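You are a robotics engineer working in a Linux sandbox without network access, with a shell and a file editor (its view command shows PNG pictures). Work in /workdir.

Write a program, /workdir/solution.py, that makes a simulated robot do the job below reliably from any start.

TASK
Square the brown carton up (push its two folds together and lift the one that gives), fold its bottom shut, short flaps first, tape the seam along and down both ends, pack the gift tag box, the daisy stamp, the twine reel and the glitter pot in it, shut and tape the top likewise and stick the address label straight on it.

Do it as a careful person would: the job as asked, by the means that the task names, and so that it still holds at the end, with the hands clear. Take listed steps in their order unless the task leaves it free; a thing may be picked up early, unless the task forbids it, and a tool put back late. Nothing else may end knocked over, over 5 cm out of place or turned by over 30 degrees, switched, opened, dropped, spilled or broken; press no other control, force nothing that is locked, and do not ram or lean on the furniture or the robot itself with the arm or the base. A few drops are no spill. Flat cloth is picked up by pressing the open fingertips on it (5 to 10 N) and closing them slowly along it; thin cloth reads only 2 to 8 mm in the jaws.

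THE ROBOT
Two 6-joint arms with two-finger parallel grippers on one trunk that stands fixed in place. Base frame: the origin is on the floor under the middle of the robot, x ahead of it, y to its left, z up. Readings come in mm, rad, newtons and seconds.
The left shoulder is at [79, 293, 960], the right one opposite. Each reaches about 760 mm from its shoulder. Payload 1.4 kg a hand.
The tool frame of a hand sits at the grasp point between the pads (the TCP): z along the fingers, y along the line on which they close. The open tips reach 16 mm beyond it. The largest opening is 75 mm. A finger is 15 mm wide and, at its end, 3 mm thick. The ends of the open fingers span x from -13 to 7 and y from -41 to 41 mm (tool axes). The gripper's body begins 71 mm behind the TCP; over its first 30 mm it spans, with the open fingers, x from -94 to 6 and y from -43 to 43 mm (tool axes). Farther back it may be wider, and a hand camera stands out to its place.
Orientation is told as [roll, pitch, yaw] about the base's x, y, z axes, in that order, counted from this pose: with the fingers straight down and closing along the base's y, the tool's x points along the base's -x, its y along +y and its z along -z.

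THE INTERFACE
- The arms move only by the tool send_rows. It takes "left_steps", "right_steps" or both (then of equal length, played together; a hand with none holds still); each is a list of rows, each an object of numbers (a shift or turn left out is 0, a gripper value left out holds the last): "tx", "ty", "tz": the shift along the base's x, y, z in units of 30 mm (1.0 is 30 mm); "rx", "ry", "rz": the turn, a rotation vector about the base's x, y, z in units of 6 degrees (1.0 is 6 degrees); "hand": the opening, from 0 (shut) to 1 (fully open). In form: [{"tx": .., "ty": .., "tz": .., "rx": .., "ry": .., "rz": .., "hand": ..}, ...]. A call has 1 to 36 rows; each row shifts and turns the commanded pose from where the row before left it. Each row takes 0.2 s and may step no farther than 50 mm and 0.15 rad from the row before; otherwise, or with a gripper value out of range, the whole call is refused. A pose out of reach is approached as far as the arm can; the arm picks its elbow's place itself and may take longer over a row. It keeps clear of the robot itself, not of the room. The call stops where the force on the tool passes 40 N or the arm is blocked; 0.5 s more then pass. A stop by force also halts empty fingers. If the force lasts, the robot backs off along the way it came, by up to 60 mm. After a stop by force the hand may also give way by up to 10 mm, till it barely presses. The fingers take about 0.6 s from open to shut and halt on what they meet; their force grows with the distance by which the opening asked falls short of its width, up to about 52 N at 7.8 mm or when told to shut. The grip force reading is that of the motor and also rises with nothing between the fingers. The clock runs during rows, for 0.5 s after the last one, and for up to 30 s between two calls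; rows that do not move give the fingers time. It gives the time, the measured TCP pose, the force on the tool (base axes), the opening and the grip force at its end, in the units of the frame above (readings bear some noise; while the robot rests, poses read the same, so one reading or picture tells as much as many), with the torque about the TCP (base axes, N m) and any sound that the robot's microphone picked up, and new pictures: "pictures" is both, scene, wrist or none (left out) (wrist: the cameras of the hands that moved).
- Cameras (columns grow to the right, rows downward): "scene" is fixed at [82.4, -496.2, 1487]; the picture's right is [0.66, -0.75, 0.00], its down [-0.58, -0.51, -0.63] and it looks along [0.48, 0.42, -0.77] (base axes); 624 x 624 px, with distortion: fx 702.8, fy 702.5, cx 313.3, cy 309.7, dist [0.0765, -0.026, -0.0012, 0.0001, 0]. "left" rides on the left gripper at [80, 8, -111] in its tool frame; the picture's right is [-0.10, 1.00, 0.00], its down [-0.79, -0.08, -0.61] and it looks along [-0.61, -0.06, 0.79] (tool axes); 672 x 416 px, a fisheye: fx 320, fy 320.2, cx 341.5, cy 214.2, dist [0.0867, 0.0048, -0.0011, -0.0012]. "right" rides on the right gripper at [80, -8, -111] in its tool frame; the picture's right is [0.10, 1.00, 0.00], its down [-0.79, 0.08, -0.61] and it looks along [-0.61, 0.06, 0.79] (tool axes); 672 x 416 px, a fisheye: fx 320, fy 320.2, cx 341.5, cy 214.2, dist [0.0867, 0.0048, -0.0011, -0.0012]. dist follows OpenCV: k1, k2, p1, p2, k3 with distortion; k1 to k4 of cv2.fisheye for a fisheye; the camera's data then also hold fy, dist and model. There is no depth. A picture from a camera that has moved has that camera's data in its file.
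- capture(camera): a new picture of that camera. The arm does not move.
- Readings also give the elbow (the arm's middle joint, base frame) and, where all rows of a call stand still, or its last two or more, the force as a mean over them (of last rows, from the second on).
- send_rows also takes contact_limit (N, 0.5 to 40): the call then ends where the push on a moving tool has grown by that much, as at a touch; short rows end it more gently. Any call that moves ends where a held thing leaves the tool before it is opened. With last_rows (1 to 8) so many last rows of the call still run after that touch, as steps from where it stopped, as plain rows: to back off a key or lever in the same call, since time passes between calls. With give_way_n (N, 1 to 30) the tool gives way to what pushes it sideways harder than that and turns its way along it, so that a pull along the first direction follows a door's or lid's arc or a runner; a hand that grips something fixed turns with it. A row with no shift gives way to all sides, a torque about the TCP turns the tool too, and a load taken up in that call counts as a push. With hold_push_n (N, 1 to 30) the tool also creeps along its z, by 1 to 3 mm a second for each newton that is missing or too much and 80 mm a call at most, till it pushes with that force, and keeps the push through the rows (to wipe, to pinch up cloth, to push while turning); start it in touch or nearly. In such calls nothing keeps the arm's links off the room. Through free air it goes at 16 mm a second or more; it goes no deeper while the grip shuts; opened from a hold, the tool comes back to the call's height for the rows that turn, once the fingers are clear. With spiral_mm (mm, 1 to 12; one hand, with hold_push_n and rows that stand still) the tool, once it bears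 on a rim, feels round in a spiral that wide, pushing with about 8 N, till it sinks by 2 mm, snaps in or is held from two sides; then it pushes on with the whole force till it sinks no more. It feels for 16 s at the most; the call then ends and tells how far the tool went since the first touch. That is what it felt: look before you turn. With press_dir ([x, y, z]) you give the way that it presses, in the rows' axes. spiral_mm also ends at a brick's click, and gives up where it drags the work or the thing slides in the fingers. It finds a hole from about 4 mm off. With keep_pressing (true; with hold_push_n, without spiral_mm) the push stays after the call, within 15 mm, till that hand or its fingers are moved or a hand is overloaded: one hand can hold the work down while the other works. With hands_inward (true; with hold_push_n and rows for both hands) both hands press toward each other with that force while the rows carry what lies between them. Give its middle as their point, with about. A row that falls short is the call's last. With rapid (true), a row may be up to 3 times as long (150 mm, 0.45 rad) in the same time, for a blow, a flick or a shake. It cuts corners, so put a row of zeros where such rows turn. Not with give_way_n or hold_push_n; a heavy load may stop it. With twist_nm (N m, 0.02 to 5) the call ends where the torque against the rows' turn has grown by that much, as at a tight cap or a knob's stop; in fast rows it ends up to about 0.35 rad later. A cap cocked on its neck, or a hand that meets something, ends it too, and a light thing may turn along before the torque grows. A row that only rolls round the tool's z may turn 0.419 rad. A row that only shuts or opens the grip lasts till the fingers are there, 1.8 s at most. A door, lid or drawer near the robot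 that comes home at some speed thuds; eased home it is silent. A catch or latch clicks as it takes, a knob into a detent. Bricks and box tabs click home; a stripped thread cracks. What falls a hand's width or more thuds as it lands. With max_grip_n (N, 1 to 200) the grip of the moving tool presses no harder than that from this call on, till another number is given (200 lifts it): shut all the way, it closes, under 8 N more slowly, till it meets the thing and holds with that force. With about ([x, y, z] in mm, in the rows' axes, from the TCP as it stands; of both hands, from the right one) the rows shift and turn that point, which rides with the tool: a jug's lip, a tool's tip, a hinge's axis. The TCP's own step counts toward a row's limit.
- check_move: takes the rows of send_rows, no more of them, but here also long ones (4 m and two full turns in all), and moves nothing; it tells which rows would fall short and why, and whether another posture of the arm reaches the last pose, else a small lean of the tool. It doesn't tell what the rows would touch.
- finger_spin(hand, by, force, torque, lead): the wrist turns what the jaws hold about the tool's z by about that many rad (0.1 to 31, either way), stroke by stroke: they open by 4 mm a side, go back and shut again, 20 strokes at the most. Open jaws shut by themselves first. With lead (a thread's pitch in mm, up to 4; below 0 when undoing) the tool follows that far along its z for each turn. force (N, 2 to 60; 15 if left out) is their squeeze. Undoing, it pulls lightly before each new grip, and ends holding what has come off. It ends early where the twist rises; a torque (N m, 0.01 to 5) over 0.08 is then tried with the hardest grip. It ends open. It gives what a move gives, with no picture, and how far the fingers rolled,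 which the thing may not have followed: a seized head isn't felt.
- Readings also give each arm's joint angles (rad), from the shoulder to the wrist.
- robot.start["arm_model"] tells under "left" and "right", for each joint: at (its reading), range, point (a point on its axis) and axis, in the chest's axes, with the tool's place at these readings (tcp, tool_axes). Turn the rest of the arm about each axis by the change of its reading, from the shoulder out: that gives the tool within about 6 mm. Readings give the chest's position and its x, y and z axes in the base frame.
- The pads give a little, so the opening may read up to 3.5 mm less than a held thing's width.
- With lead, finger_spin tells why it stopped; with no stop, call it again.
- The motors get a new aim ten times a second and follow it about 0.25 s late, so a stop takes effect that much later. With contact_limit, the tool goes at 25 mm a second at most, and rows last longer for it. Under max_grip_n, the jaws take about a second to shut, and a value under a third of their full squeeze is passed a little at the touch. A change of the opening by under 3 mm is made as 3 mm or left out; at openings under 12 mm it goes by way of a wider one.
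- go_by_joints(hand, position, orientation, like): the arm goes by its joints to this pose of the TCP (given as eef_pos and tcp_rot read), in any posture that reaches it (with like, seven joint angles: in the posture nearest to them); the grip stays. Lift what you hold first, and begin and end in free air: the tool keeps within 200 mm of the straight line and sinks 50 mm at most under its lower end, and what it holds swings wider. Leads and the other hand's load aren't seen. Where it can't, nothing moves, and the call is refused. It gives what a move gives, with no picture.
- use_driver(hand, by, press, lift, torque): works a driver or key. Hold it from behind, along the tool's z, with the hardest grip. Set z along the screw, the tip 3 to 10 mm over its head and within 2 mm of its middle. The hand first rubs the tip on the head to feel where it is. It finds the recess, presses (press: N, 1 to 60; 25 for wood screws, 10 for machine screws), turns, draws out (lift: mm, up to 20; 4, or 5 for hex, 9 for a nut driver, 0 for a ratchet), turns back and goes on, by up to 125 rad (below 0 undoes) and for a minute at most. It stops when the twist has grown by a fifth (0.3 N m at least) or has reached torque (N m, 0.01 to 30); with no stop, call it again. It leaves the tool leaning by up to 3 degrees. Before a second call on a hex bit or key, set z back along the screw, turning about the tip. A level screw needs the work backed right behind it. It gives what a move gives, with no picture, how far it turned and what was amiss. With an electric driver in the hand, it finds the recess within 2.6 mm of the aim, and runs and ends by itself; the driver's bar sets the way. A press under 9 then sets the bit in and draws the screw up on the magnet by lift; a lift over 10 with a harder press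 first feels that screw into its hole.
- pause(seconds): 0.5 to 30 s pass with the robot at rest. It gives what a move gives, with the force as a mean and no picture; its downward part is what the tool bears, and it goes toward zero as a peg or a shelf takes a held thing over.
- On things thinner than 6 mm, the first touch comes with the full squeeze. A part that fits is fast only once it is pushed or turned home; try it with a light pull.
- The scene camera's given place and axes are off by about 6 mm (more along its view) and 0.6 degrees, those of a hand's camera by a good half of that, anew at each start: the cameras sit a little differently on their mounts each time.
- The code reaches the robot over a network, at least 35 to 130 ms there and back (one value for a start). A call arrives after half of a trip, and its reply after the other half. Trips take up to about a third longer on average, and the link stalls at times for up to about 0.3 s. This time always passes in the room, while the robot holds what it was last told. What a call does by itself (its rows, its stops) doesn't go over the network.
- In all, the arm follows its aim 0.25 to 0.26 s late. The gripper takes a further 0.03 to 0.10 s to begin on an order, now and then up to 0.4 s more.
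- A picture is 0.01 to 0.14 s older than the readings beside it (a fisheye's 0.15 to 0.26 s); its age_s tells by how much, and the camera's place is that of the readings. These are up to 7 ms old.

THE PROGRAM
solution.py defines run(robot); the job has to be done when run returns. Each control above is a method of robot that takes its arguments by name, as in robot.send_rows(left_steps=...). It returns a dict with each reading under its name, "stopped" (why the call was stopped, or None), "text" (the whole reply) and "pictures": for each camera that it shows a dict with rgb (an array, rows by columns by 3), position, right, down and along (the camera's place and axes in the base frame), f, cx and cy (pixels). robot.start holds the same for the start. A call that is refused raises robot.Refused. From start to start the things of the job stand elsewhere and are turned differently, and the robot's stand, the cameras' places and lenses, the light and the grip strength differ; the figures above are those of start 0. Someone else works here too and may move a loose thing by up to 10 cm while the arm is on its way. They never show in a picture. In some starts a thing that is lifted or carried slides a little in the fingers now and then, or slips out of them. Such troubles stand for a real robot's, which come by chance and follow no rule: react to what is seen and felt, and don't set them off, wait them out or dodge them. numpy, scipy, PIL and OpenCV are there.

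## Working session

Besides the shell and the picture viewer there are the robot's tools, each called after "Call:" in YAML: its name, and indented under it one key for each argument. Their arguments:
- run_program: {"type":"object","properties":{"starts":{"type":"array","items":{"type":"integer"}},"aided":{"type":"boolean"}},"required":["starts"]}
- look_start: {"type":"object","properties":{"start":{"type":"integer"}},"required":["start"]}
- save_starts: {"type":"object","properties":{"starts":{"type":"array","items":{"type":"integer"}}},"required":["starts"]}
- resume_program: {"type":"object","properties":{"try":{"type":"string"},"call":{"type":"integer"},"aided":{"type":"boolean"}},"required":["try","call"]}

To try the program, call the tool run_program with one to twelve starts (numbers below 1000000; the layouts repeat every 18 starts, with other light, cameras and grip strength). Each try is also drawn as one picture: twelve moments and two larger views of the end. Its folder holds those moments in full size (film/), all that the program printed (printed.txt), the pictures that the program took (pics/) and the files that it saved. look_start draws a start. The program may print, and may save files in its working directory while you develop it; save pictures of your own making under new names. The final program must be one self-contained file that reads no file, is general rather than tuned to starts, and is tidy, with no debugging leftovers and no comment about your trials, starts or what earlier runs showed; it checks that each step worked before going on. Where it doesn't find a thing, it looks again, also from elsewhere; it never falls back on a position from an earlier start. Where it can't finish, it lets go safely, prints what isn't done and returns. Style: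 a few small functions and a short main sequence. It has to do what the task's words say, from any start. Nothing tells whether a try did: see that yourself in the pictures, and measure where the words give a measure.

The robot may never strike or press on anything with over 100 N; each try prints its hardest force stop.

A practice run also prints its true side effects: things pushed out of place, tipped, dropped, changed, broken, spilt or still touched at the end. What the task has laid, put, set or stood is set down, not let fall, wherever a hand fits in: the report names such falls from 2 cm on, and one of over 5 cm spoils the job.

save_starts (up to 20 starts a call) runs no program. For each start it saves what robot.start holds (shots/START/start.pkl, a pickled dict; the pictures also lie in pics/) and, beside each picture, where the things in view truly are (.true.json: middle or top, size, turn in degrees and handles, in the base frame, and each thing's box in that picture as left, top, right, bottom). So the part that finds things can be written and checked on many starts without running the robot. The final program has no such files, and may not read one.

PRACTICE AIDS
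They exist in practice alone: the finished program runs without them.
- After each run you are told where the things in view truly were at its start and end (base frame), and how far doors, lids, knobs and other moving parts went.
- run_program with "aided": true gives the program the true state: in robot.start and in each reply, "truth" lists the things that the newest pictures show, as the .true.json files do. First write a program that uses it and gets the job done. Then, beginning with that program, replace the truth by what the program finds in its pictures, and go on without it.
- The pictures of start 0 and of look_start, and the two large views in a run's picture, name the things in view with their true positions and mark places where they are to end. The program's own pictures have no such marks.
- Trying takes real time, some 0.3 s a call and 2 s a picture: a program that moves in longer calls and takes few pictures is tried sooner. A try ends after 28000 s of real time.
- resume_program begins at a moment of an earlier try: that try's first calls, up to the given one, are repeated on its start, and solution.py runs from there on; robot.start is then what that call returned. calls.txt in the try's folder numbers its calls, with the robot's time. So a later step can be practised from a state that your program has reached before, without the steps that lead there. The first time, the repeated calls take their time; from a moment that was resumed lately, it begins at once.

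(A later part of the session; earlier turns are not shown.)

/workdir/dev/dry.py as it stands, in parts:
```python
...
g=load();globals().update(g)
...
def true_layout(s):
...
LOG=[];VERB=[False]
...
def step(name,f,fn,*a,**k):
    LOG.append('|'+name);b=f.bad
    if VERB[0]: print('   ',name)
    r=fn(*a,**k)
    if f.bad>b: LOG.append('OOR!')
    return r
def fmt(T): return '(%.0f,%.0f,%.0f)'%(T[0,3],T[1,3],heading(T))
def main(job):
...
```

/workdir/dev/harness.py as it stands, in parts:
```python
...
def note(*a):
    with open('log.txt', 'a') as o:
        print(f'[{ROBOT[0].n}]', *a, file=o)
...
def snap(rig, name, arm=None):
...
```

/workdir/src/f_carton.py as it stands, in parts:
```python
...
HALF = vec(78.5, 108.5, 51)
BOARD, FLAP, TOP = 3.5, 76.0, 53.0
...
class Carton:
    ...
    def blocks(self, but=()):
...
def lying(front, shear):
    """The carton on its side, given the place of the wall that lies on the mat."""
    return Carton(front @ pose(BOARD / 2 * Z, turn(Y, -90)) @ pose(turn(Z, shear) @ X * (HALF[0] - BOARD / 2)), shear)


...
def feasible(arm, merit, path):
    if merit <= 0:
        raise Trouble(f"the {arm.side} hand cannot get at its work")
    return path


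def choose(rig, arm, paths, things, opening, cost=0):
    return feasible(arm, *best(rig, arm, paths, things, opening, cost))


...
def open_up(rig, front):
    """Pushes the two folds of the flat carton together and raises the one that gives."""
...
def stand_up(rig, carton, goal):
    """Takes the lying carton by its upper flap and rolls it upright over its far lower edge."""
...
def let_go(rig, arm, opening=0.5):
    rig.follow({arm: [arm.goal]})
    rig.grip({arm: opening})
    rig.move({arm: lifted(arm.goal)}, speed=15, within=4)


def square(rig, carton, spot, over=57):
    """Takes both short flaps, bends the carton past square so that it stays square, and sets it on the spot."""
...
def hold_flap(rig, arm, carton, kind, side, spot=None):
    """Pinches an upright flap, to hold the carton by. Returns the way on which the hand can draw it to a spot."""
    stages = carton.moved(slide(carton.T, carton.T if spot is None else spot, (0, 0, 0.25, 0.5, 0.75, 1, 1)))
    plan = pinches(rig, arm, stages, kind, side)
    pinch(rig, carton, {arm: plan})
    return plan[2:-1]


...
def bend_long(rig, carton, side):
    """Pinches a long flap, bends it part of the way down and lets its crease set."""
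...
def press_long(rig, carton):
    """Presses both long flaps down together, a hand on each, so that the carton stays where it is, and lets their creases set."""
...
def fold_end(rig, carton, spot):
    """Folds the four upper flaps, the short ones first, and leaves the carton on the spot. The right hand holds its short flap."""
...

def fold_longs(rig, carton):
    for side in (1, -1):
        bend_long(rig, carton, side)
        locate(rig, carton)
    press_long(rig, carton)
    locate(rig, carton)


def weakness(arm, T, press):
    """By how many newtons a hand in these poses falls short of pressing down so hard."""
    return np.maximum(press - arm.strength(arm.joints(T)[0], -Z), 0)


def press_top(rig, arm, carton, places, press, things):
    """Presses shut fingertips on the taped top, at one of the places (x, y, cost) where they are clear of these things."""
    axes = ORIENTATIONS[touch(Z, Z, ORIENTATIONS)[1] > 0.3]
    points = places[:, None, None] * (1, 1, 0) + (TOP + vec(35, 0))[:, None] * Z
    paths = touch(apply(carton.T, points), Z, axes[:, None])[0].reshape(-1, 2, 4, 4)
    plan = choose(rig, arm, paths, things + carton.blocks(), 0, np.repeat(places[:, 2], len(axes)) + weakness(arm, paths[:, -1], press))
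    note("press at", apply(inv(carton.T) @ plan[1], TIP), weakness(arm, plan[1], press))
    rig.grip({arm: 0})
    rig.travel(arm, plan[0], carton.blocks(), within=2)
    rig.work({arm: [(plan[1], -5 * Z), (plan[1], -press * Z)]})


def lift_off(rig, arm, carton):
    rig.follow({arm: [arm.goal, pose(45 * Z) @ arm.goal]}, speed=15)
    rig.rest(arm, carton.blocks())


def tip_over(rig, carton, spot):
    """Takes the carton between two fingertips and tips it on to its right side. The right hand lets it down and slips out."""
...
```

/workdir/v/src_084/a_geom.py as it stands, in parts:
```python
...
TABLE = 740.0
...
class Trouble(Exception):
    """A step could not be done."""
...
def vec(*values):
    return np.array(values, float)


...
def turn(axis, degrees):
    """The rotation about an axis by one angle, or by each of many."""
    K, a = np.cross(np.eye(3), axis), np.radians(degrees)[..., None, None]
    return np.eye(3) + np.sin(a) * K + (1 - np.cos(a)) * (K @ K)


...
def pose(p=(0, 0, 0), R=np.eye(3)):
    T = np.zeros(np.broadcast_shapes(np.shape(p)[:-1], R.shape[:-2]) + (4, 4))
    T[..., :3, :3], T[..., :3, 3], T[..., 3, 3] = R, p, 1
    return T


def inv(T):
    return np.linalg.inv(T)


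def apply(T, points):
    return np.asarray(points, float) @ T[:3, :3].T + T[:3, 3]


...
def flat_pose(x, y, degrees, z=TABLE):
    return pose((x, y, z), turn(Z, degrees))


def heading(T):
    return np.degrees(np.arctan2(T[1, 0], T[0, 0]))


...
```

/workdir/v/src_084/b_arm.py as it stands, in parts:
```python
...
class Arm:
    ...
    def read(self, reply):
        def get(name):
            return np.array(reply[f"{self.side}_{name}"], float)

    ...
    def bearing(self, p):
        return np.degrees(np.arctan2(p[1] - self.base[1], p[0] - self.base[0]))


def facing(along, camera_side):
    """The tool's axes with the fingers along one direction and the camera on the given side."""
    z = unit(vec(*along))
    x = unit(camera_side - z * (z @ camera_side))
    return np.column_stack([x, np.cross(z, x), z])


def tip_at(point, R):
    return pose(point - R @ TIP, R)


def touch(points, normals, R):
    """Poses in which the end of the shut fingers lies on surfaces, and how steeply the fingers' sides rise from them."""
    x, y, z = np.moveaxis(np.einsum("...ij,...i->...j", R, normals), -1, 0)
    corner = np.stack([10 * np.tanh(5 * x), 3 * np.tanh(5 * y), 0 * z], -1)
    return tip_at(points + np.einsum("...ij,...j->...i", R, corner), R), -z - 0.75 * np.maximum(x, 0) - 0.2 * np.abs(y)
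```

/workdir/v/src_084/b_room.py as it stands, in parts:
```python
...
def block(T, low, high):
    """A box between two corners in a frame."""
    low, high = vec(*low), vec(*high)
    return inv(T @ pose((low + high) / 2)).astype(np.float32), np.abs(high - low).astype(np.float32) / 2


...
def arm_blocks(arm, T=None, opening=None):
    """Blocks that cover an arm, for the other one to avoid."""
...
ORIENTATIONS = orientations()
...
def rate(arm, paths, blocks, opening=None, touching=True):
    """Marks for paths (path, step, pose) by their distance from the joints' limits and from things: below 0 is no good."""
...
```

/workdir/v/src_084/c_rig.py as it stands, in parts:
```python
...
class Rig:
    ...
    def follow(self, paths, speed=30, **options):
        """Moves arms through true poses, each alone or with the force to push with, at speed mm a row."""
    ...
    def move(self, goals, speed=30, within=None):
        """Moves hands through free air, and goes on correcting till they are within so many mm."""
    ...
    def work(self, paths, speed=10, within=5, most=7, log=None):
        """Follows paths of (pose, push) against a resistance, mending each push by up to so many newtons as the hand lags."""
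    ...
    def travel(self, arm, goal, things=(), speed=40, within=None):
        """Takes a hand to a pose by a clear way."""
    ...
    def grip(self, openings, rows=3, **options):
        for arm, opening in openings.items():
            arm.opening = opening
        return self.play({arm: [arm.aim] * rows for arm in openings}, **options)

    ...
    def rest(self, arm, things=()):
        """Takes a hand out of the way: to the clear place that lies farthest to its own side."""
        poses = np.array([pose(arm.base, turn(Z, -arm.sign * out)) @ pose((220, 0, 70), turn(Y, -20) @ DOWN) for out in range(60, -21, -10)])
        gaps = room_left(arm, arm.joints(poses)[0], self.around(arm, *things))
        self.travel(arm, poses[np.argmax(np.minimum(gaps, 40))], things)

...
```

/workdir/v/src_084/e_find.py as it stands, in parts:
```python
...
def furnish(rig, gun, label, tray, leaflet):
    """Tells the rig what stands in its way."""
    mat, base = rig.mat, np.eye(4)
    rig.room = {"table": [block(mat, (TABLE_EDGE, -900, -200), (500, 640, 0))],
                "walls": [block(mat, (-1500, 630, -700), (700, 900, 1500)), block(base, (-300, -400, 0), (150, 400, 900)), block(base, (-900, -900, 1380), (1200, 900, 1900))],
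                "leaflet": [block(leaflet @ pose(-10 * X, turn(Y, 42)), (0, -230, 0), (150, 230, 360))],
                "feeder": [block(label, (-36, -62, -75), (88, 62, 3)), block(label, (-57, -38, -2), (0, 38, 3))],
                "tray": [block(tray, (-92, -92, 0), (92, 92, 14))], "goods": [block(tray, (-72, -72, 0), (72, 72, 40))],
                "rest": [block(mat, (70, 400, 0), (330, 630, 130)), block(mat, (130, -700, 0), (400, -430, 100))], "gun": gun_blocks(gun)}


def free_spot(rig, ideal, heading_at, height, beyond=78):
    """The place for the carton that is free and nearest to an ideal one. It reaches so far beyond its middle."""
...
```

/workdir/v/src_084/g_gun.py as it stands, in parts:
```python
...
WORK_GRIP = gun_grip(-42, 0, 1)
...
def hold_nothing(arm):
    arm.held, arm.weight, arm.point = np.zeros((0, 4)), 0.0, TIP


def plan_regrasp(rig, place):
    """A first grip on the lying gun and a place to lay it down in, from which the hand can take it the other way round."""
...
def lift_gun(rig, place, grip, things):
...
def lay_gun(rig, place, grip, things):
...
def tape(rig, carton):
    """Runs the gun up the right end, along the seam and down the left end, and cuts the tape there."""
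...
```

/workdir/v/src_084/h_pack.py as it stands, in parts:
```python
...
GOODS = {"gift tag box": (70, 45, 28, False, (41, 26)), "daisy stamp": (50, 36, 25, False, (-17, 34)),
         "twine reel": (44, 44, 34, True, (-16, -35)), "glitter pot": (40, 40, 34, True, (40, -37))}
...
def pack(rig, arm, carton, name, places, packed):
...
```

View /workdir/v/a.png

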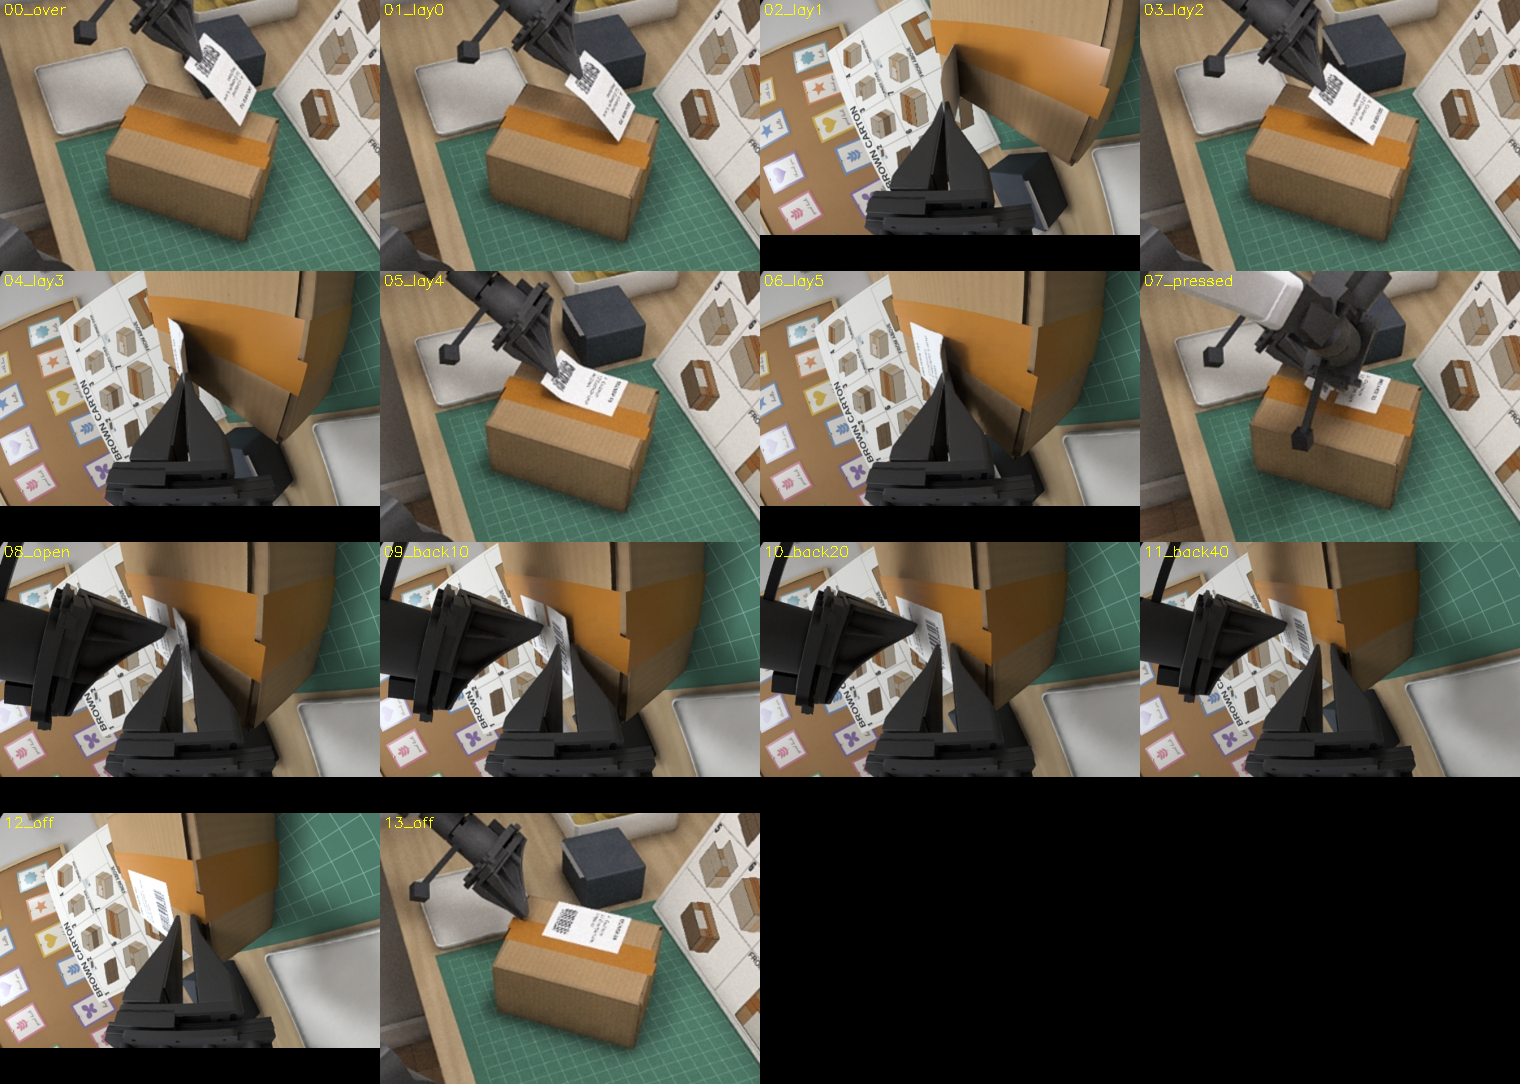

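```bash
cd /workdir; cat > src/i_label.py <<'E'


# ---------------------------------------------------------------- the label

LABEL, PINCHED = vec(57, 38), 13


def label_ways(frames, tips, dips):
    """Paths of the fingertips through points of a label's frames, jaws above and below it, and what each costs."""
    options = vec(*itertools.product(dips, (0, -15, 15), (1, -1)))
    axes = np.array([turn(Y, dip) @ turn(Z, yaw) @ facing(X, side * Y) for dip, yaw, side in options])
    return frames @ tip_at(tips, axes[:, None]), options[:, 0] / 6 + np.abs(options[:, 1]) / 8


def plan_label(rig, carton, place):
    """The left hand's way to peel the label off its feeder, and its way to lay it on the far half of the top, far end first."""
    arm, end = rig.left, (PINCHED - LABEL[0]) * X
    things = [part for name, group in rig.room.items() if name != "label" for part in group] + carton.blocks()
    takes, take_costs = label_ways(place, end + vec([-35, 0, 0], [0, 0, 0], [-5, 0, 35], [-15, 0, 90]), range(10, 46, 5))
    arc = LABEL[0] * X + turn(Y, vec(50, 50, 35, 20, 10, 3, 3)) @ (end - (LABEL[0] - 2) * X) + vec([0, 0, 20], *[[0, 0, 0]] * 5, [-45, 0, 12])
    lays, lay_costs = label_ways(carton.T @ pose((33, 0, TOP), turn(Z, -90)), arc, range(25, 61, 5))
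    take_marks, lay_marks = rate(arm, takes, things, 0.35).reshape(-1, 6), rate(arm, lays, things, 0.1).reshape(-1, 6)
    take_merits = np.where(take_marks > 0, 50 + take_marks - take_costs.reshape(-1, 6), -99)
    lay_merits = np.where(lay_marks > 0, 50 + lay_marks - lay_costs.reshape(-1, 6), -99)
    merits = take_merits.max(0) + lay_merits.max(0)
    k = merits.argmax()
    note("label", k, take_merits[:, k].argmax() * 5 + 10, lay_merits[:, k].argmax() * 5 + 25, merits)
    return feasible(arm, merits[k], (takes[6 * take_merits[:, k].argmax() + k], lays[6 * lay_merits[:, k].argmax() + k]))


def smooth_down(rig, carton, place):
    """Presses the right hand's fingertips on the label all over, place by place."""
    arm = rig.right
    spots = vec(*[(x * (1 if y else -1), y, 0) for y in (-26, 0, 26) for x in np.linspace(48, -48, 7)])
    axes = ORIENTATIONS[touch(Z, Z, ORIENTATIONS)[1] > 0.3]
    plan = choose(rig, arm, touch(apply(place, spots), Z, axes[:, None])[0], carton.blocks() + arm_blocks(rig.left), 0, 8 * axes[:, 2, 2])
    rig.travel(arm, pose(12 * Z) @ plan[0], carton.blocks(), within=2)
    dabs = [goal for T in plan for goal in (pose(9 * Z) @ T, pose(9 * Z) @ T, T, (T, -9 * Z), (T, -9 * Z), (T, -9 * Z), T, pose(9 * Z) @ T)]
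    if rig.follow({arm: dabs}, speed=20):
        raise Trouble("the hand was stopped as it pressed the label down")


def stick_label(rig):
    left, carton = rig.left, rig.carton
    take, lay = plan_label(rig, carton, find_label(rig))
    rig.grip({left: 0.35})
    rig.travel(left, take[0], carton.blocks(), within=1.5)
    rig.move({left: take[1]}, speed=8, within=1.5)
    rig.grip({left: 0}, rows=6)
    rig.room["label"] = []
    rig.follow({left: take[2:]}, speed=6)
    left.held = vec([0, 0, 50, 40], [0, 0, 90, 45])
    rig.travel(left, lay[0], carton.blocks(), speed=25, within=2)
    hold_nothing(left)
    snap(rig, "over")
    rig.follow({left: lay[1:-1]}, speed=6)
    press_top(rig, rig.right, carton, vec([33, -10, 0]), 8, arm_blocks(left))
    rig.grip({left: 0.12})
    rig.move({left: lay[-1]}, speed=5)
    for arm in rig.arms:
        lift_off(rig, arm, carton)
    locate(rig, carton)
    smooth_down(rig, carton, carton.T @ pose((35, -2, TOP), turn(Z, -90)))
    lift_off(rig, rig.right, carton)
    snap(rig, "labelled")
E
cat > src/y_job.py <<'E'


# ---------------------------------------------------------------- the job

def spot_for(rig, ideal, turned, height, beyond=78):
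    """A free place for the carton, turned by so much from the right arm's line of sight."""
    return free_spot(rig, ideal, lambda place: rig.right.bearing(place) + turned, height, beyond)


def erect(rig):
    open_up(rig, rig.flat)
    rig.carton = carton = lying(rig.flat @ pose(-60 * Y), -50)
    locate(rig, carton)
    stand_up(rig, carton, spot_for(rig, (400, -80), -20 - carton.shear / 3, HALF[2] + FLAP))
    locate(rig, carton)


def square_up(rig):
    square(rig, rig.carton, spot_for(rig, (400, -80), -20, HALF[2] + FLAP))
    let_go(rig, rig.left)
    locate(rig, rig.carton)


def fold_shorts(rig):
    fold_end(rig, rig.carton, spot_for(rig, (455, -120), 27, rig.carton.T[2, 3] - TABLE))


def fold_longs(rig):
    for side in (1, -1):
        bend_long(rig, rig.carton, side)
        locate(rig, rig.carton)
    press_long(rig, rig.carton)
    locate(rig, rig.carton)


def ready_gun(rig):
    rig.first_grip, rig.gun_at = plan_regrasp(rig, rig.gun_home)
    lift_gun(rig, rig.gun_home, rig.first_grip, rig.carton.blocks())
    lay_gun(rig, rig.gun_at, rig.first_grip, rig.carton.blocks())


def tape_end(rig):
    lift_gun(rig, rig.gun_at, WORK_GRIP, rig.carton.blocks())
    tape(rig, rig.carton)
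    lay_gun(rig, rig.gun_at, WORK_GRIP, rig.carton.blocks())
    rig.rest(rig.right, rig.carton.blocks())
    locate(rig, rig.carton)


def turn_over(rig):
    carton, spot = rig.carton, spot_for(rig, (470, -90), 42, 78, 135)
    tip_over(rig, carton, spot)
    for arm in reversed(rig.arms):
        rig.rest(arm, carton.blocks())
    locate(rig, carton)
    stand_up(rig, carton, flat_pose(*spot[:2, 3], heading(spot) + 180, TABLE + TOP))
    carton.T = carton.T @ pose(R=turn(Z, 180))
    locate(rig, carton)


def pack_goods(rig):
    carton, right = rig.carton, rig.right
    rig.rest(rig.left, carton.blocks())
    spot = spot_for(rig, (425, -215), 0, TOP)
    rig.follow({right: hold_flap(rig, right, carton, "long", -1, spot)}, speed=12)
    let_go(rig, right)
    carton.T = spot
    rig.rest(right, carton.blocks())
    locate(rig, carton)
    places, packed = find_goods(rig), {}
    for name in GOODS:
        pack(rig, right, carton, name, places, packed)
        locate(rig, carton)


def draw_back(rig):
    spot = spot_for(rig, (400, -80), -20, TOP)
    rig.follow({rig.right: hold_flap(rig, rig.right, rig.carton, "short", -1, spot)}, speed=12)
    rig.carton.T = spot
    locate(rig, rig.carton)


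def return_gun(rig):
    lift_gun(rig, rig.gun_at, rig.first_grip, rig.carton.blocks())
    lay_gun(rig, rig.gun_home, rig.first_grip, rig.carton.blocks())
    rig.rest(rig.right, rig.carton.blocks())


STEPS = [("cal", calibrate), ("survey", lambda rig: survey(rig)), ("erect", erect), ("square", square_up), ("short", fold_shorts), ("long", fold_longs),
         ("gun", ready_gun), ("tape", tape_end), ("flip", turn_over), ("pack", pack_goods), ("back", draw_back), ("short2", fold_shorts),
         ("long2", fold_longs), ("tape2", tape_end), ("return", return_gun), ("label", stick_label)]
E
python3 - <<'E'
s=open('src/f_carton.py').read()
a=s.index("def fold_longs("); b=s.index("def weakness(")
s=s[:a]+s[b:]
s=s.replace("    rig.work({arm: [(plan[1], -5 * Z), (plan[1], -press * Z)]})","    rig.follow({arm: [plan[1], (plan[1], -press * Z)]}, speed=10)")
open('src/f_carton.py','w').write(s)
s=open('src/e_find.py').read()
s=s.replace('"feeder": [block(label, (-36, -62, -75), (88, 62, 3)), block(label, (-57, -38, -2), (0, 38, 3))],','"feeder": [block(label, (-34, -62, -75), (88, 62, 1))], "label": [block(label, (-57, -38, -2), (0, 38, 3))],')
open('src/e_find.py','w').write(s)
E
cat > dev/d1.py <<'E'
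from dry import *
def job(rig,d,f):
    rig.flat=flat_pose(*d['flat'][:2,3],heading(d['flat'])); rig.gun_home=d['gun']
    g['find_label']=lambda rig:d['label']
    g['find_goods']=lambda rig:{n:d['tray']@pose((x,y,4),turn(Z,90)) for n,(x,y) in zip(GOODS,((42,38),(-42,-42),(-42,42),(42,-47)))}
    last=os.environ.get('TO','label')
    for name,fn in STEPS[2:]:
        step(name,f,fn,rig)
        if name in ('square','short','flip','pack'): LOG.append(fmt(rig.carton.T))
        if name==last: break
main(job)
E
cd dev; time OMP_NUM_THREADS=1 python3 d1.py all | sort -n
```

```text
0 |erect r3 l2 r3 |square l4 r6 (401,-84,12) |short l77 l10 r75 (456,-119,52) |long l7 l5 l90 r91 |gun r94 |tape l5 l6 l5 |flip l75 r3 l5 (471,-129,65) |pack r6 r7 l6 r6 r2 l6 r6 r5 l8 r8 r4 l8 r8 (426,-214,13) |back r10 |short2 l78 l11 r77 |long2 r4 l2 l90 r90 |tape2 l6 l6 l5 OOR! |return |label l102 r8 r7 t1412 cpu53
1 |erect r6 l1 r-1! |square l4 r6 (400,-81,13) |short l77 l10 r75 (440,-121,52) |long l7 l4 l90 r91 |gun r94 |tape l5 l7 l5 |flip l77 r3 l6 (425,-111,69) |pack r6 r7 l7 r7 r2 l6 r7 r5 l8 r8 r4 l8 r9 (426,-206,14) |back r10 |short2 l78 l11 r78 |long2 r5 l-0! l90 r90 |tape2 l6 l6 l6 OOR! |return |label l100 r7 r7 t1438 cpu55
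2 |erect r2 l-0! r2 |square l4 r6 (402,-78,13) |short l77 l10 r75 (457,-118,52) |long l7 l5 l90 r91 |gun r93 |tape l5 l6 l5 |flip l76 r-1! l7 OOR! (452,-83,71) |pack r6 r7 l7 r7 r1 l6 r6 r5 l7 r7 r4 l7 r7 (382,-148,25) |back r10 |short2 l78 l11 r78 |long2 r4 l2 l90 r90 |tape2 l6 l6 l5 OOR! |return |label l100 r8 r7 t1460 cpu55
3 |erect r3 l-1! r2 |square l4 r6 (398,-80,13) |short l77 l11 r75 (453,-120,52) |long l7 l5 l90 r91 |gun r96 |tape l5 l6 l5 |flip l75 r1 l5 (468,-125,65) |pack r6 r7 l5 r7 r2 l5 r7 r5 l7 r7 r4 l7 r7 (423,-200,15) |back r10 |short2 l78 l11 r78 |long2 r4 l2 l90 r90 |tape2 l6 l6 l5 OOR! |return |label l102 r8 r7 t1453 cpu57
4 |erect r-1! l-1! r2 |square l5 r5 (437,-125,5) |short l73 l3 r75 (482,-120,50) |long l7 l6 l89 r91 |gun r93 |tape l6 l6 l4 |flip l74 r3 l2 (482,-165,60) |pack r6 r7 l5 r6 r2 l6 r6 r5 l7 r7 r4 l7 r7 (446,-220,12) |back r10 |short2 l77 l8 r76 |long2 l5 l3 l90 r91 |tape2 l6 l6 l5 OOR! |return |label l98 r8 r7 t1420 cpu50
5 |erect r5 l2 l4 |square l6 r-4! OOR! (524,109,21) |short l76 l3 r-75! (591,28,59) |long l7 l6 l-721! r91 OOR! |gun r-71! OOR! |tape NOWAYr! NOWAYr! l6 l6 l5 NOWAYr! OOR! |flip l73 r3 l5 (531,123,84) |pack r-20! r-27! l-9! r-9! NOWAYr! r-25! l-9! r-9! NOWAYr! r-26! l-9! r-9! NOWAYr! r-26! l-9! r-9! NOWAYr! OOR! (517,81,40) |back r8 OOR! |short2 l77 l9 r58 |long2 l3 l-2! l-336! r91 OOR! |tape2 l5 l7 l4 NOWAYr! OOR! |return OOR! |label l97 r5 r4 t1571 cpu47
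6 |erect r4 l2 l5 |square l4 r6 (401,-78,13) |short l77 l10 r75 (457,-118,52) |long l7 l5 l90 r91 |gun r93 |tape l5 l6 l5 |flip l75 r-1! l4 OOR! (472,-113,66) |pack r6 r7 l7 r7 r2 l6 r8 r5 l8 r9 r4 l8 r8 (427,-193,16) |back r10 |short2 l78 l11 r78 |long2 r4 l2 l90 r90 |tape2 l6 l6 l5 OOR! |return |label l102 r8 r7 t1434 cpu52
7 |erect r5 l-1! r3 |square l4 r6 (399,-113,9) |short l76 l9 r74 (454,-118,52) |long l7 l5 l90 r91 |gun r93 |tape l5 l6 l5 |flip l75 r3 l3 (469,-163,61) |pack r6 r7 l5 r5 r2 l5 r7 r5 l6 r7 r4 l6 r7 (424,-213,13) |back r10 |short2 l78 l11 r77 |long2 r4 l2 l90 r90 |tape2 l6 l6 l5 OOR! |return |label l96 r8 r7 t1443 cpu51
8 |erect r6 l2 r2 |square l4 r6 (402,-120,8) |short l76 l8 r74 (457,-130,50) |long l7 l5 l90 r91 |gun r94 |tape l6 l6 l4 |flip l74 r3 l2 (472,-175,59) |pack r6 r7 l6 r7 r2 l6 r6 r5 l7 r8 r4 l7 r8 (427,-215,13) |back r10 |short2 l78 l11 r76 |long2 r5 l3 l90 r90 |tape2 l5 l6 l4 OOR! |return |label l100 r8 r7 t1445 cpu52
9 |erect r-1! l-0! r2 |square l4 r6 (399,-79,13) |short l77 l11 r75 (454,-119,52) |long l7 l5 l90 r91 |gun r92 |tape l5 l6 l5 |flip l76 r-0! l4 (469,-114,66) |pack r6 r7 l7 r7 r2 l6 r8 r5 l8 r9 r4 l8 r9 (424,-204,15) |back r10 |short2 l78 l11 r78 |long2 r4 l2 l90 r90 |tape2 l6 l6 l5 OOR! |return |label l100 r8 r7 t1451 cpu55
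10 |erect r6 l2 r-0! |square l4 r6 (400,-81,13) |short l77 l10 r75 (400,-121,55) |long l7 l-2! l90 r91 |gun r96 |tape l-7! l7 l4 |flip l78 r2 l7 (385,-121,71) |pack r6 r7 l6 r7 r1 l6 r6 r5 l8 r8 r4 l8 r8 (420,-211,14) |back r10 |short2 l78 l11 r78 |long2 r5 l-2! l91 r90 |tape2 l-8! l7 l5 OOR! |return |label l97 r7 r7 t1432 cpu52
11 |erect r6 l2 l3 |square l4 r5 (424,-94,10) |short l75 l8 r74 (464,-119,51) |long l7 l5 l90 r91 |gun r95 |tape l5 l6 l4 |flip l75 r3 l5 (469,-129,65) |pack r6 r7 l6 r6 r2 l6 r6 r5 l7 r7 r4 l7 r7 (429,-219,12) |back r10 |short2 l78 l11 r77 |long2 l4 l3 l90 r91 |tape2 l5 l6 l4 OOR! |return |label l103 r8 r7 t1413 cpu50
12 |erect r-9! l-0! r-0! OOR! |square l4 r6 (398,-78,13) |short l77 l11 r75 (453,-118,52) |long l7 l5 l90 r91 |gun r94 |tape l5 l6 l5 |flip l76 r-1! l4 OOR! (468,-89,69) |pack r6 r7 l7 r7 r1 l6 r7 r5 l7 r7 r4 l8 r8 (388,-143,26) |back r10 |short2 l78 l11 r78 |long2 r4 l2 l90 r90 |tape2 l6 l6 l5 OOR! |return |label l101 r8 r7 t1450 cpu55
13 |erect r-16! l1 l5 OOR! |square l4 r4 (515,53,18) |short l76 l3 r64 (566,-31,55) |long l7 l6 l-55! r91 |gun r-93! OOR! |tape NOWAYr! NOWAYr! l6 l5 l4 NOWAYr! OOR! |flip l73 r3 l6 (558,11,74) |pack r-16! r-18! l5 r5 r-15! l5 r5 r-16! l-0! r6 r-17! l7 r7 OOR! (562,-13,30) |back r7 OOR! |short2 l78 l9 r70 |long2 l3 l2 l87 r91 |tape2 NOWAYr! l6 l7 l4 NOWAYr! OOR! |return OOR! |label l93 r6 r5 t1573 cpu48
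14 |erect r-11! l3 l4 OOR! |square l6 r-5! OOR! (526,111,21) |short l76 l3 r-76! (596,26,58) |long l7 l6 l-747! r91 OOR! |gun r-70! NOWAYr! OOR! |tape NOWAYr! NOWAYr! l6 l5 l5 NOWAYr! OOR! |flip l72 r3 l5 (529,128,84) |pack r-18! r-25! l-8! r-8! r-23! l-8! r-8! r-23! l-8! r-1! r-24! l-8! r-1! OOR! (504,90,41) |back r8 OOR! |short2 l77 l10 r57 |long2 l2 l-0! l-310! r91 OOR! |tape2 l5 l7 l6 NOWAYr! OOR! |return OOR! |label l100 r5 r4 t1580 cpu51
15 |erect r-1! l2 l3 |square l4 r6 (425,-114,7) |short l75 l5 r75 (465,-124,50) |long l7 l5 l90 r91 |gun r-3! |tape l6 l6 l5 OOR! |flip l74 r3 l3 (470,-169,60) |pack r6 r7 l5 r5 r2 l5 r6 r5 l6 r7 r4 l6 r7 (430,-219,12) |back r10 |short2 l77 l10 r76 |long2 l5 l3 l90 r91 |tape2 l6 l6 l6 OOR! |return |label l100 r8 r7 t1429 cpu54
16 |erect r3 l2 l3 |square l4 r6 (414,-110,8) |short l76 l8 r75 (454,-125,51) |long l7 l5 l90 r91 |gun r96 |tape l5 l6 l5 |flip l75 r-1! l3 OOR! (464,-165,61) |pack r6 r7 l7 r7 r1 l6 r6 r5 l8 r8 r4 l8 r8 (424,-215,13) |back r10 |short2 l78 l10 r77 |long2 r5 l3 l90 r90 |tape2 l6 l6 l4 OOR! |return |label l98 r8 r7 t1414 cpu53
17 |erect r6 l2 r2 |square l4 r6 (413,-110,8) |short l76 l8 r75 (453,-125,51) |long l7 l5 l90 r91 |gun r96 |tape l5 l6 l5 |flip l74 r-1! l3 OOR! (469,-165,60) |pack r6 r7 l7 r7 r2 l6 r6 r5 l8 r8 r4 l8 r8 (424,-215,13) |back r10 |short2 l78 l10 r77 |long2 r5 l3 l90 r90 |tape2 l6 l6 l4 OOR! |return |label l98 r8 r7 t1436 cpu54
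real	7m55.429s
user	15m34.051s
sys	0m2.663s
```

```bash
cd /workdir/dev; for s in 2 4 7 9 12 13 14 15 1 10; do TO=erect OMP_NUM_THREADS=1 python3 d1.py $s v | sed 's/  */ /g' | tr '\n' ';' | cut -c1-700; echo; done; python3 - <<'E'
from dry import *
for s in range(18):
    d=true_layout(s);m=inv(d['mat'])
    print(s,'mat',fmt(d['mat']),'in mat: flat',fmt(m@d['flat']),'gun',fmt(m@d['gun']),'tray',fmt(m@d['tray']),'label',fmt(m@d['label']),'leaf',fmt(m@d['leaflet']))
E
```

```text
 erect; best right 9 / 17 mark 2.4 along [ 26. -15. -95.] cam [ -0. 99. -16.]; best left 0 / 235 mark -0.0 along [ 36. -37. -86.] cam [-93. -19. -31.]; step 11 block 14 [157. 4. 98.] ball 21 of 59 [372. 36. 775.]; best left 7 / 792 mark 3.9 along [ 49. -74. -45.] cam [ 51. 67. -54.]; best right 13 / 792 mark 2.1 along [ 81. -13. -56.] cam [ -9. -99. 10.];2 |erect r2 l-0! r2 t60 cpu2;

 erect; best right 0 / 17 mark -1.2 along [-15. -12. -98.] cam [ 39. 90. -17.]; limit at step 11 [ 2. 39. -21. 81. -6. 117.]; best left 0 / 241 mark -0.6 along [ 6. -86. -50.] cam [-68. 33. -66.]; limit at step 1 [-18. 86. -60. 31. -53. 10.]; best left 0 / 792 mark -1.1 along [ 25. -95. -17.] cam [ 94. 28. -20.]; limit at step 11 [-44. 54. -62. 49. -15. 25.]; best right 8 / 792 mark 2.3 along [ 56. -80. -22.] cam [-80. -59. 13.];4 |erect r-1! l-1! r2 t62 cpu2;

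 erect; best right 14 / 17 mark 4.6 along [ -4. -16. -99.] cam [ 24. 96. -17.]; best left 0 / 234 mark -0.7 along [ -6. -76. -64.] cam [-100. 3. 6.]; limit at step 1 [-19. 86. -61. 49. -48. -26.]; best left 8 / 792 mark 3.5 along [ 38. -88. -27.] cam [ 83. 46. -32.]; best right 24 / 792 mark 3.1 along [ 80. -20. -57.] cam [-24. -97. 0.];7 |erect r5 l-1! r3 t61 cpu2;

 erect; best right 0 / 17 mark -1.1 along [-37. -4. -93.] cam [ 29. 94. -16.]; limit at step 11 [ 6. 33. -8. 87. 0. 115.]; best left 0 / 237 mark -0.1 along [-25. -59. -77.] cam [-55. 73. -39.]; limit at step 0 [-22. 74. -59. 75. -40. 39.]; best left 7 / 792 mark 5.3 along [ 16. -88. -45.] cam [ 73. 41. -54.]; best right 12 / 792 mark 2.4 along [ 66. -25. -71.] cam [-35. -94. 0.];9 |erect r-1! l-0! r2 t63 cpu2;

 erect; best right 0 / 17 mark -8.9 along [-37. -4. -93.] cam [ 28. 95. -16.]; limit at step 11 [ 17. 27. 2. 83. 4. 124.]; best left 0 / 239 mark -0.5 along [ 19. -92. -34.] cam [-91. -3. -42.]; limit at step 11 [-14. 71. 26. -86. -66. -63.]; OUT OF REACH right -0.11523857874340315 [ 357.17 -152.66 901.53] [0.3 0.47 0.02 1.42 0.1 2.18]; OUT OF REACH right -0.07208232149661864 [ 352.23 -171.78 902.04] [0.26 0.42 0.08 1.4 0.07 2.13]; best left 0 / 792 mark -0.7 along [ 32. -93. -17.] cam [ 91. 35. -20.]; limit at step 11 [-43. 52. -60. 49. -13. 11.]; best right 0 / 792 mark -0.2 along [ 57. -74. -37.] cam [-72. -66. 21.]; limit at step 0 [ 74. 46. 15. 86. -48. 51.];12 |erect r-9! l-0! r-0! OOR

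 erect; best right 0 / 17 mark -15.8 along [ 63. 60. -49.] cam [-72. 69. -8.]; limit at step 14 [ 14. 93. -76. 17. 26. 69.]; best left 14 / 240 mark 0.6 along [ 50. 0. -87.] cam [-43. -87. -25.]; best left 28 / 792 mark 5.2 along [ 95. 23. -20.] cam [-27. 95. -17.]; best right 0 / 792 mark -48.0 along [ 95. 23. -20.] cam [ 27. -95. 17.]; limit at step 11 [ 44. 67. -76. 96. -41. -80.];13 |erect r-16! l1 l5 OOR! t60 cpu2;

 erect; best right 0 / 17 mark -10.7 along [ 72. 49. -49.] cam [-60. 80. -8.]; limit at step 14 [ 16. 93. -76. 14. 15. 75.]; best left 11 / 236 mark 2.7 along [ 43. -25. -87.] cam [-68. -72. -13.]; best left 12 / 792 mark 4.4 along [ 98. 7. -20.] cam [-11. 98. -17.]; best right 0 / 792 mark -77.4 along [ 94. 24. -22.] cam [ 28. -95. 13.]; limit at step 11 [ 41. 66. -76. 93. -31. -84.];14 |erect r-11! l3 l4 OOR! t61 cpu2;

 erect; best right 0 / 17 mark -0.8 along [ 58. -9. -81.] cam [ -4. 99. -14.]; step 1 block 12 [104. 97. 58.] ball 4 of 59 [ 555. -436. 768.]; best left 7 / 241 mark 2.5 along [ 45. -45. -77.] cam [-88. -34. -32.]; best left 4 / 792 mark 3.3 along [ 72. -67. -17.] cam [ 64. 74. -20.]; best right 9 / 792 mark 0.6 along [ 91. -5. -42.] cam [ -2. -100. 7.];15 |erect r-1! l2 l3 t56 cpu2;

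 erect; best right 13 / 17 mark 5.6 along [ -2. -17. -99.] cam [ 9. 98. -17.]; best left 6 / 241 mark 0.7 along [ 25. -43. -87.] cam [-97. -6. -25.]; best left 0 / 792 mark -2.8 along [ 55. -82. -17.] cam [ 80. 57. -20.]; limit at step 11 [-43. 56. -68. 53. -13. 12.]; best right 0 / 792 mark -1.1 along [ 79. -57. -22.] cam [-56. -82. 13.]; limit at step 3 [ 43. -10. 84. -20. -65. -51.];1 |erect r6 l1 r-1! t60 cpu1;

 erect; best right 12 / 17 mark 6.0 along [ 1. -17. -99.] cam [ -7. 98. -17.]; best left 1 / 236 mark 2.2 along [ -0. -50. -87.] cam [-100. 0. 0.]; best left 0 / 792 mark -2.7 along [ 67. -72. -17.] cam [ 69. 69. -20.]; limit at step 11 [-43. 56. -67. 53. -13. 12.]; best right 0 / 792 mark -0.2 along [ 71. 5. -71.] cam [ 7. -100. 0.]; limit at step 1 [ 68. -33. 83. 16. -39. -35.];10 |erect r6 l2 r-0! t62 cpu2;

0 mat (531,-159,-0) in mat: flat (-39,43,-16) gun (-26,-329,6) tray (-111,317,-2) label (79,331,2) leaf (192,0,-10)
1 mat (430,-151,0) in mat: flat (-55,37,-5) gun (50,-314,3) tray (-109,324,-0) label (65,294,-4) leaf (173,-0,-1)
2 mat (437,-93,-0) in mat: flat (-50,70,3) gun (3,-282,12) tray (-108,299,11) label (63,277,0) leaf (194,0,1)
3 mat (543,-146,-0) in mat: flat (-39,74,-7) gun (-31,-310,16) tray (-105,308,3) label (60,296,1) leaf (190,0,8)
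4 mat (596,-201,-1) in mat: flat (-58,75,-24) gun (-50,-271,9) tray (-119,325,-16) label (71,304,9) leaf (193,0,-3)
5 mat (588,236,45) in mat: flat (-73,59,-14) gun (-30,-345,3) tray (-116,334,-11) label (68,308,-4) leaf (191,0,11)
6 mat (462,-138,0) in mat: flat (-57,65,10) gun (-2,-303,-5) tray (-89,311,-0) label (87,306,-1) leaf (198,0,-2)
7 mat (544,-194,-0) in mat: flat (-43,66,-14) gun (10,-285,-2) tray (-127,321,-5) label (50,287,5) leaf (196,0,3)
8 mat (482,-195,0) in mat: flat (-72,62,2) gun (44,-314,-0) tray (-100,312,-0) label (67,296,-3) leaf (192,0,3)
9 mat (464,-144,-0) in mat: flat (-25,62,-20) gun (-4,-308,-9) tray (-95,317,0) label (83,306,-14) leaf (198,0,-1)
10 mat (380,-156,-0) in mat: flat (-77,66,4) gun (56,-330,9) tray (-89,319,-5) label (83,322,-14) leaf (188,0,3)
11 mat (579,-154,-0) in mat: flat (-65,66,4) gun (2,-335,3) tray (-95,318,6) label (74,314,-4) leaf (195,0,5)
12 mat (448,-98,-0) in mat: flat (-53,77,-19) gun (-17,-299,8) tray (-125,322,-7) label (62,314,5) leaf (191,0,-5)
13 mat (573,178,46) in mat: flat (-71,76,9) gun (38,-310,3) tray (-89,364,-19) label (90,361,-10) leaf (164,0,-8)
14 mat (593,234,45) in mat: flat (-59,57,1) gun (-29,-332,1) tray (-115,334,0) label (84,315,0) leaf (185,0,0)
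15 mat (580,-195,-0) in mat: flat (-54,43,8) gun (-15,-291,-16) tray (-111,317,0) label (66,281,-5) leaf (187,0,-0)
16 mat (474,-195,0) in mat: flat (-59,57,0) gun (-29,-332,0) tray (-103,318,-0) label (96,298,-0) leaf (185,0,0)
17 mat (489,-184,1) in mat: flat (-59,55,0) gun (-30,-332,-0) tray (-115,309,-1) label (84,286,-1) leaf (185,-0,-0)
```

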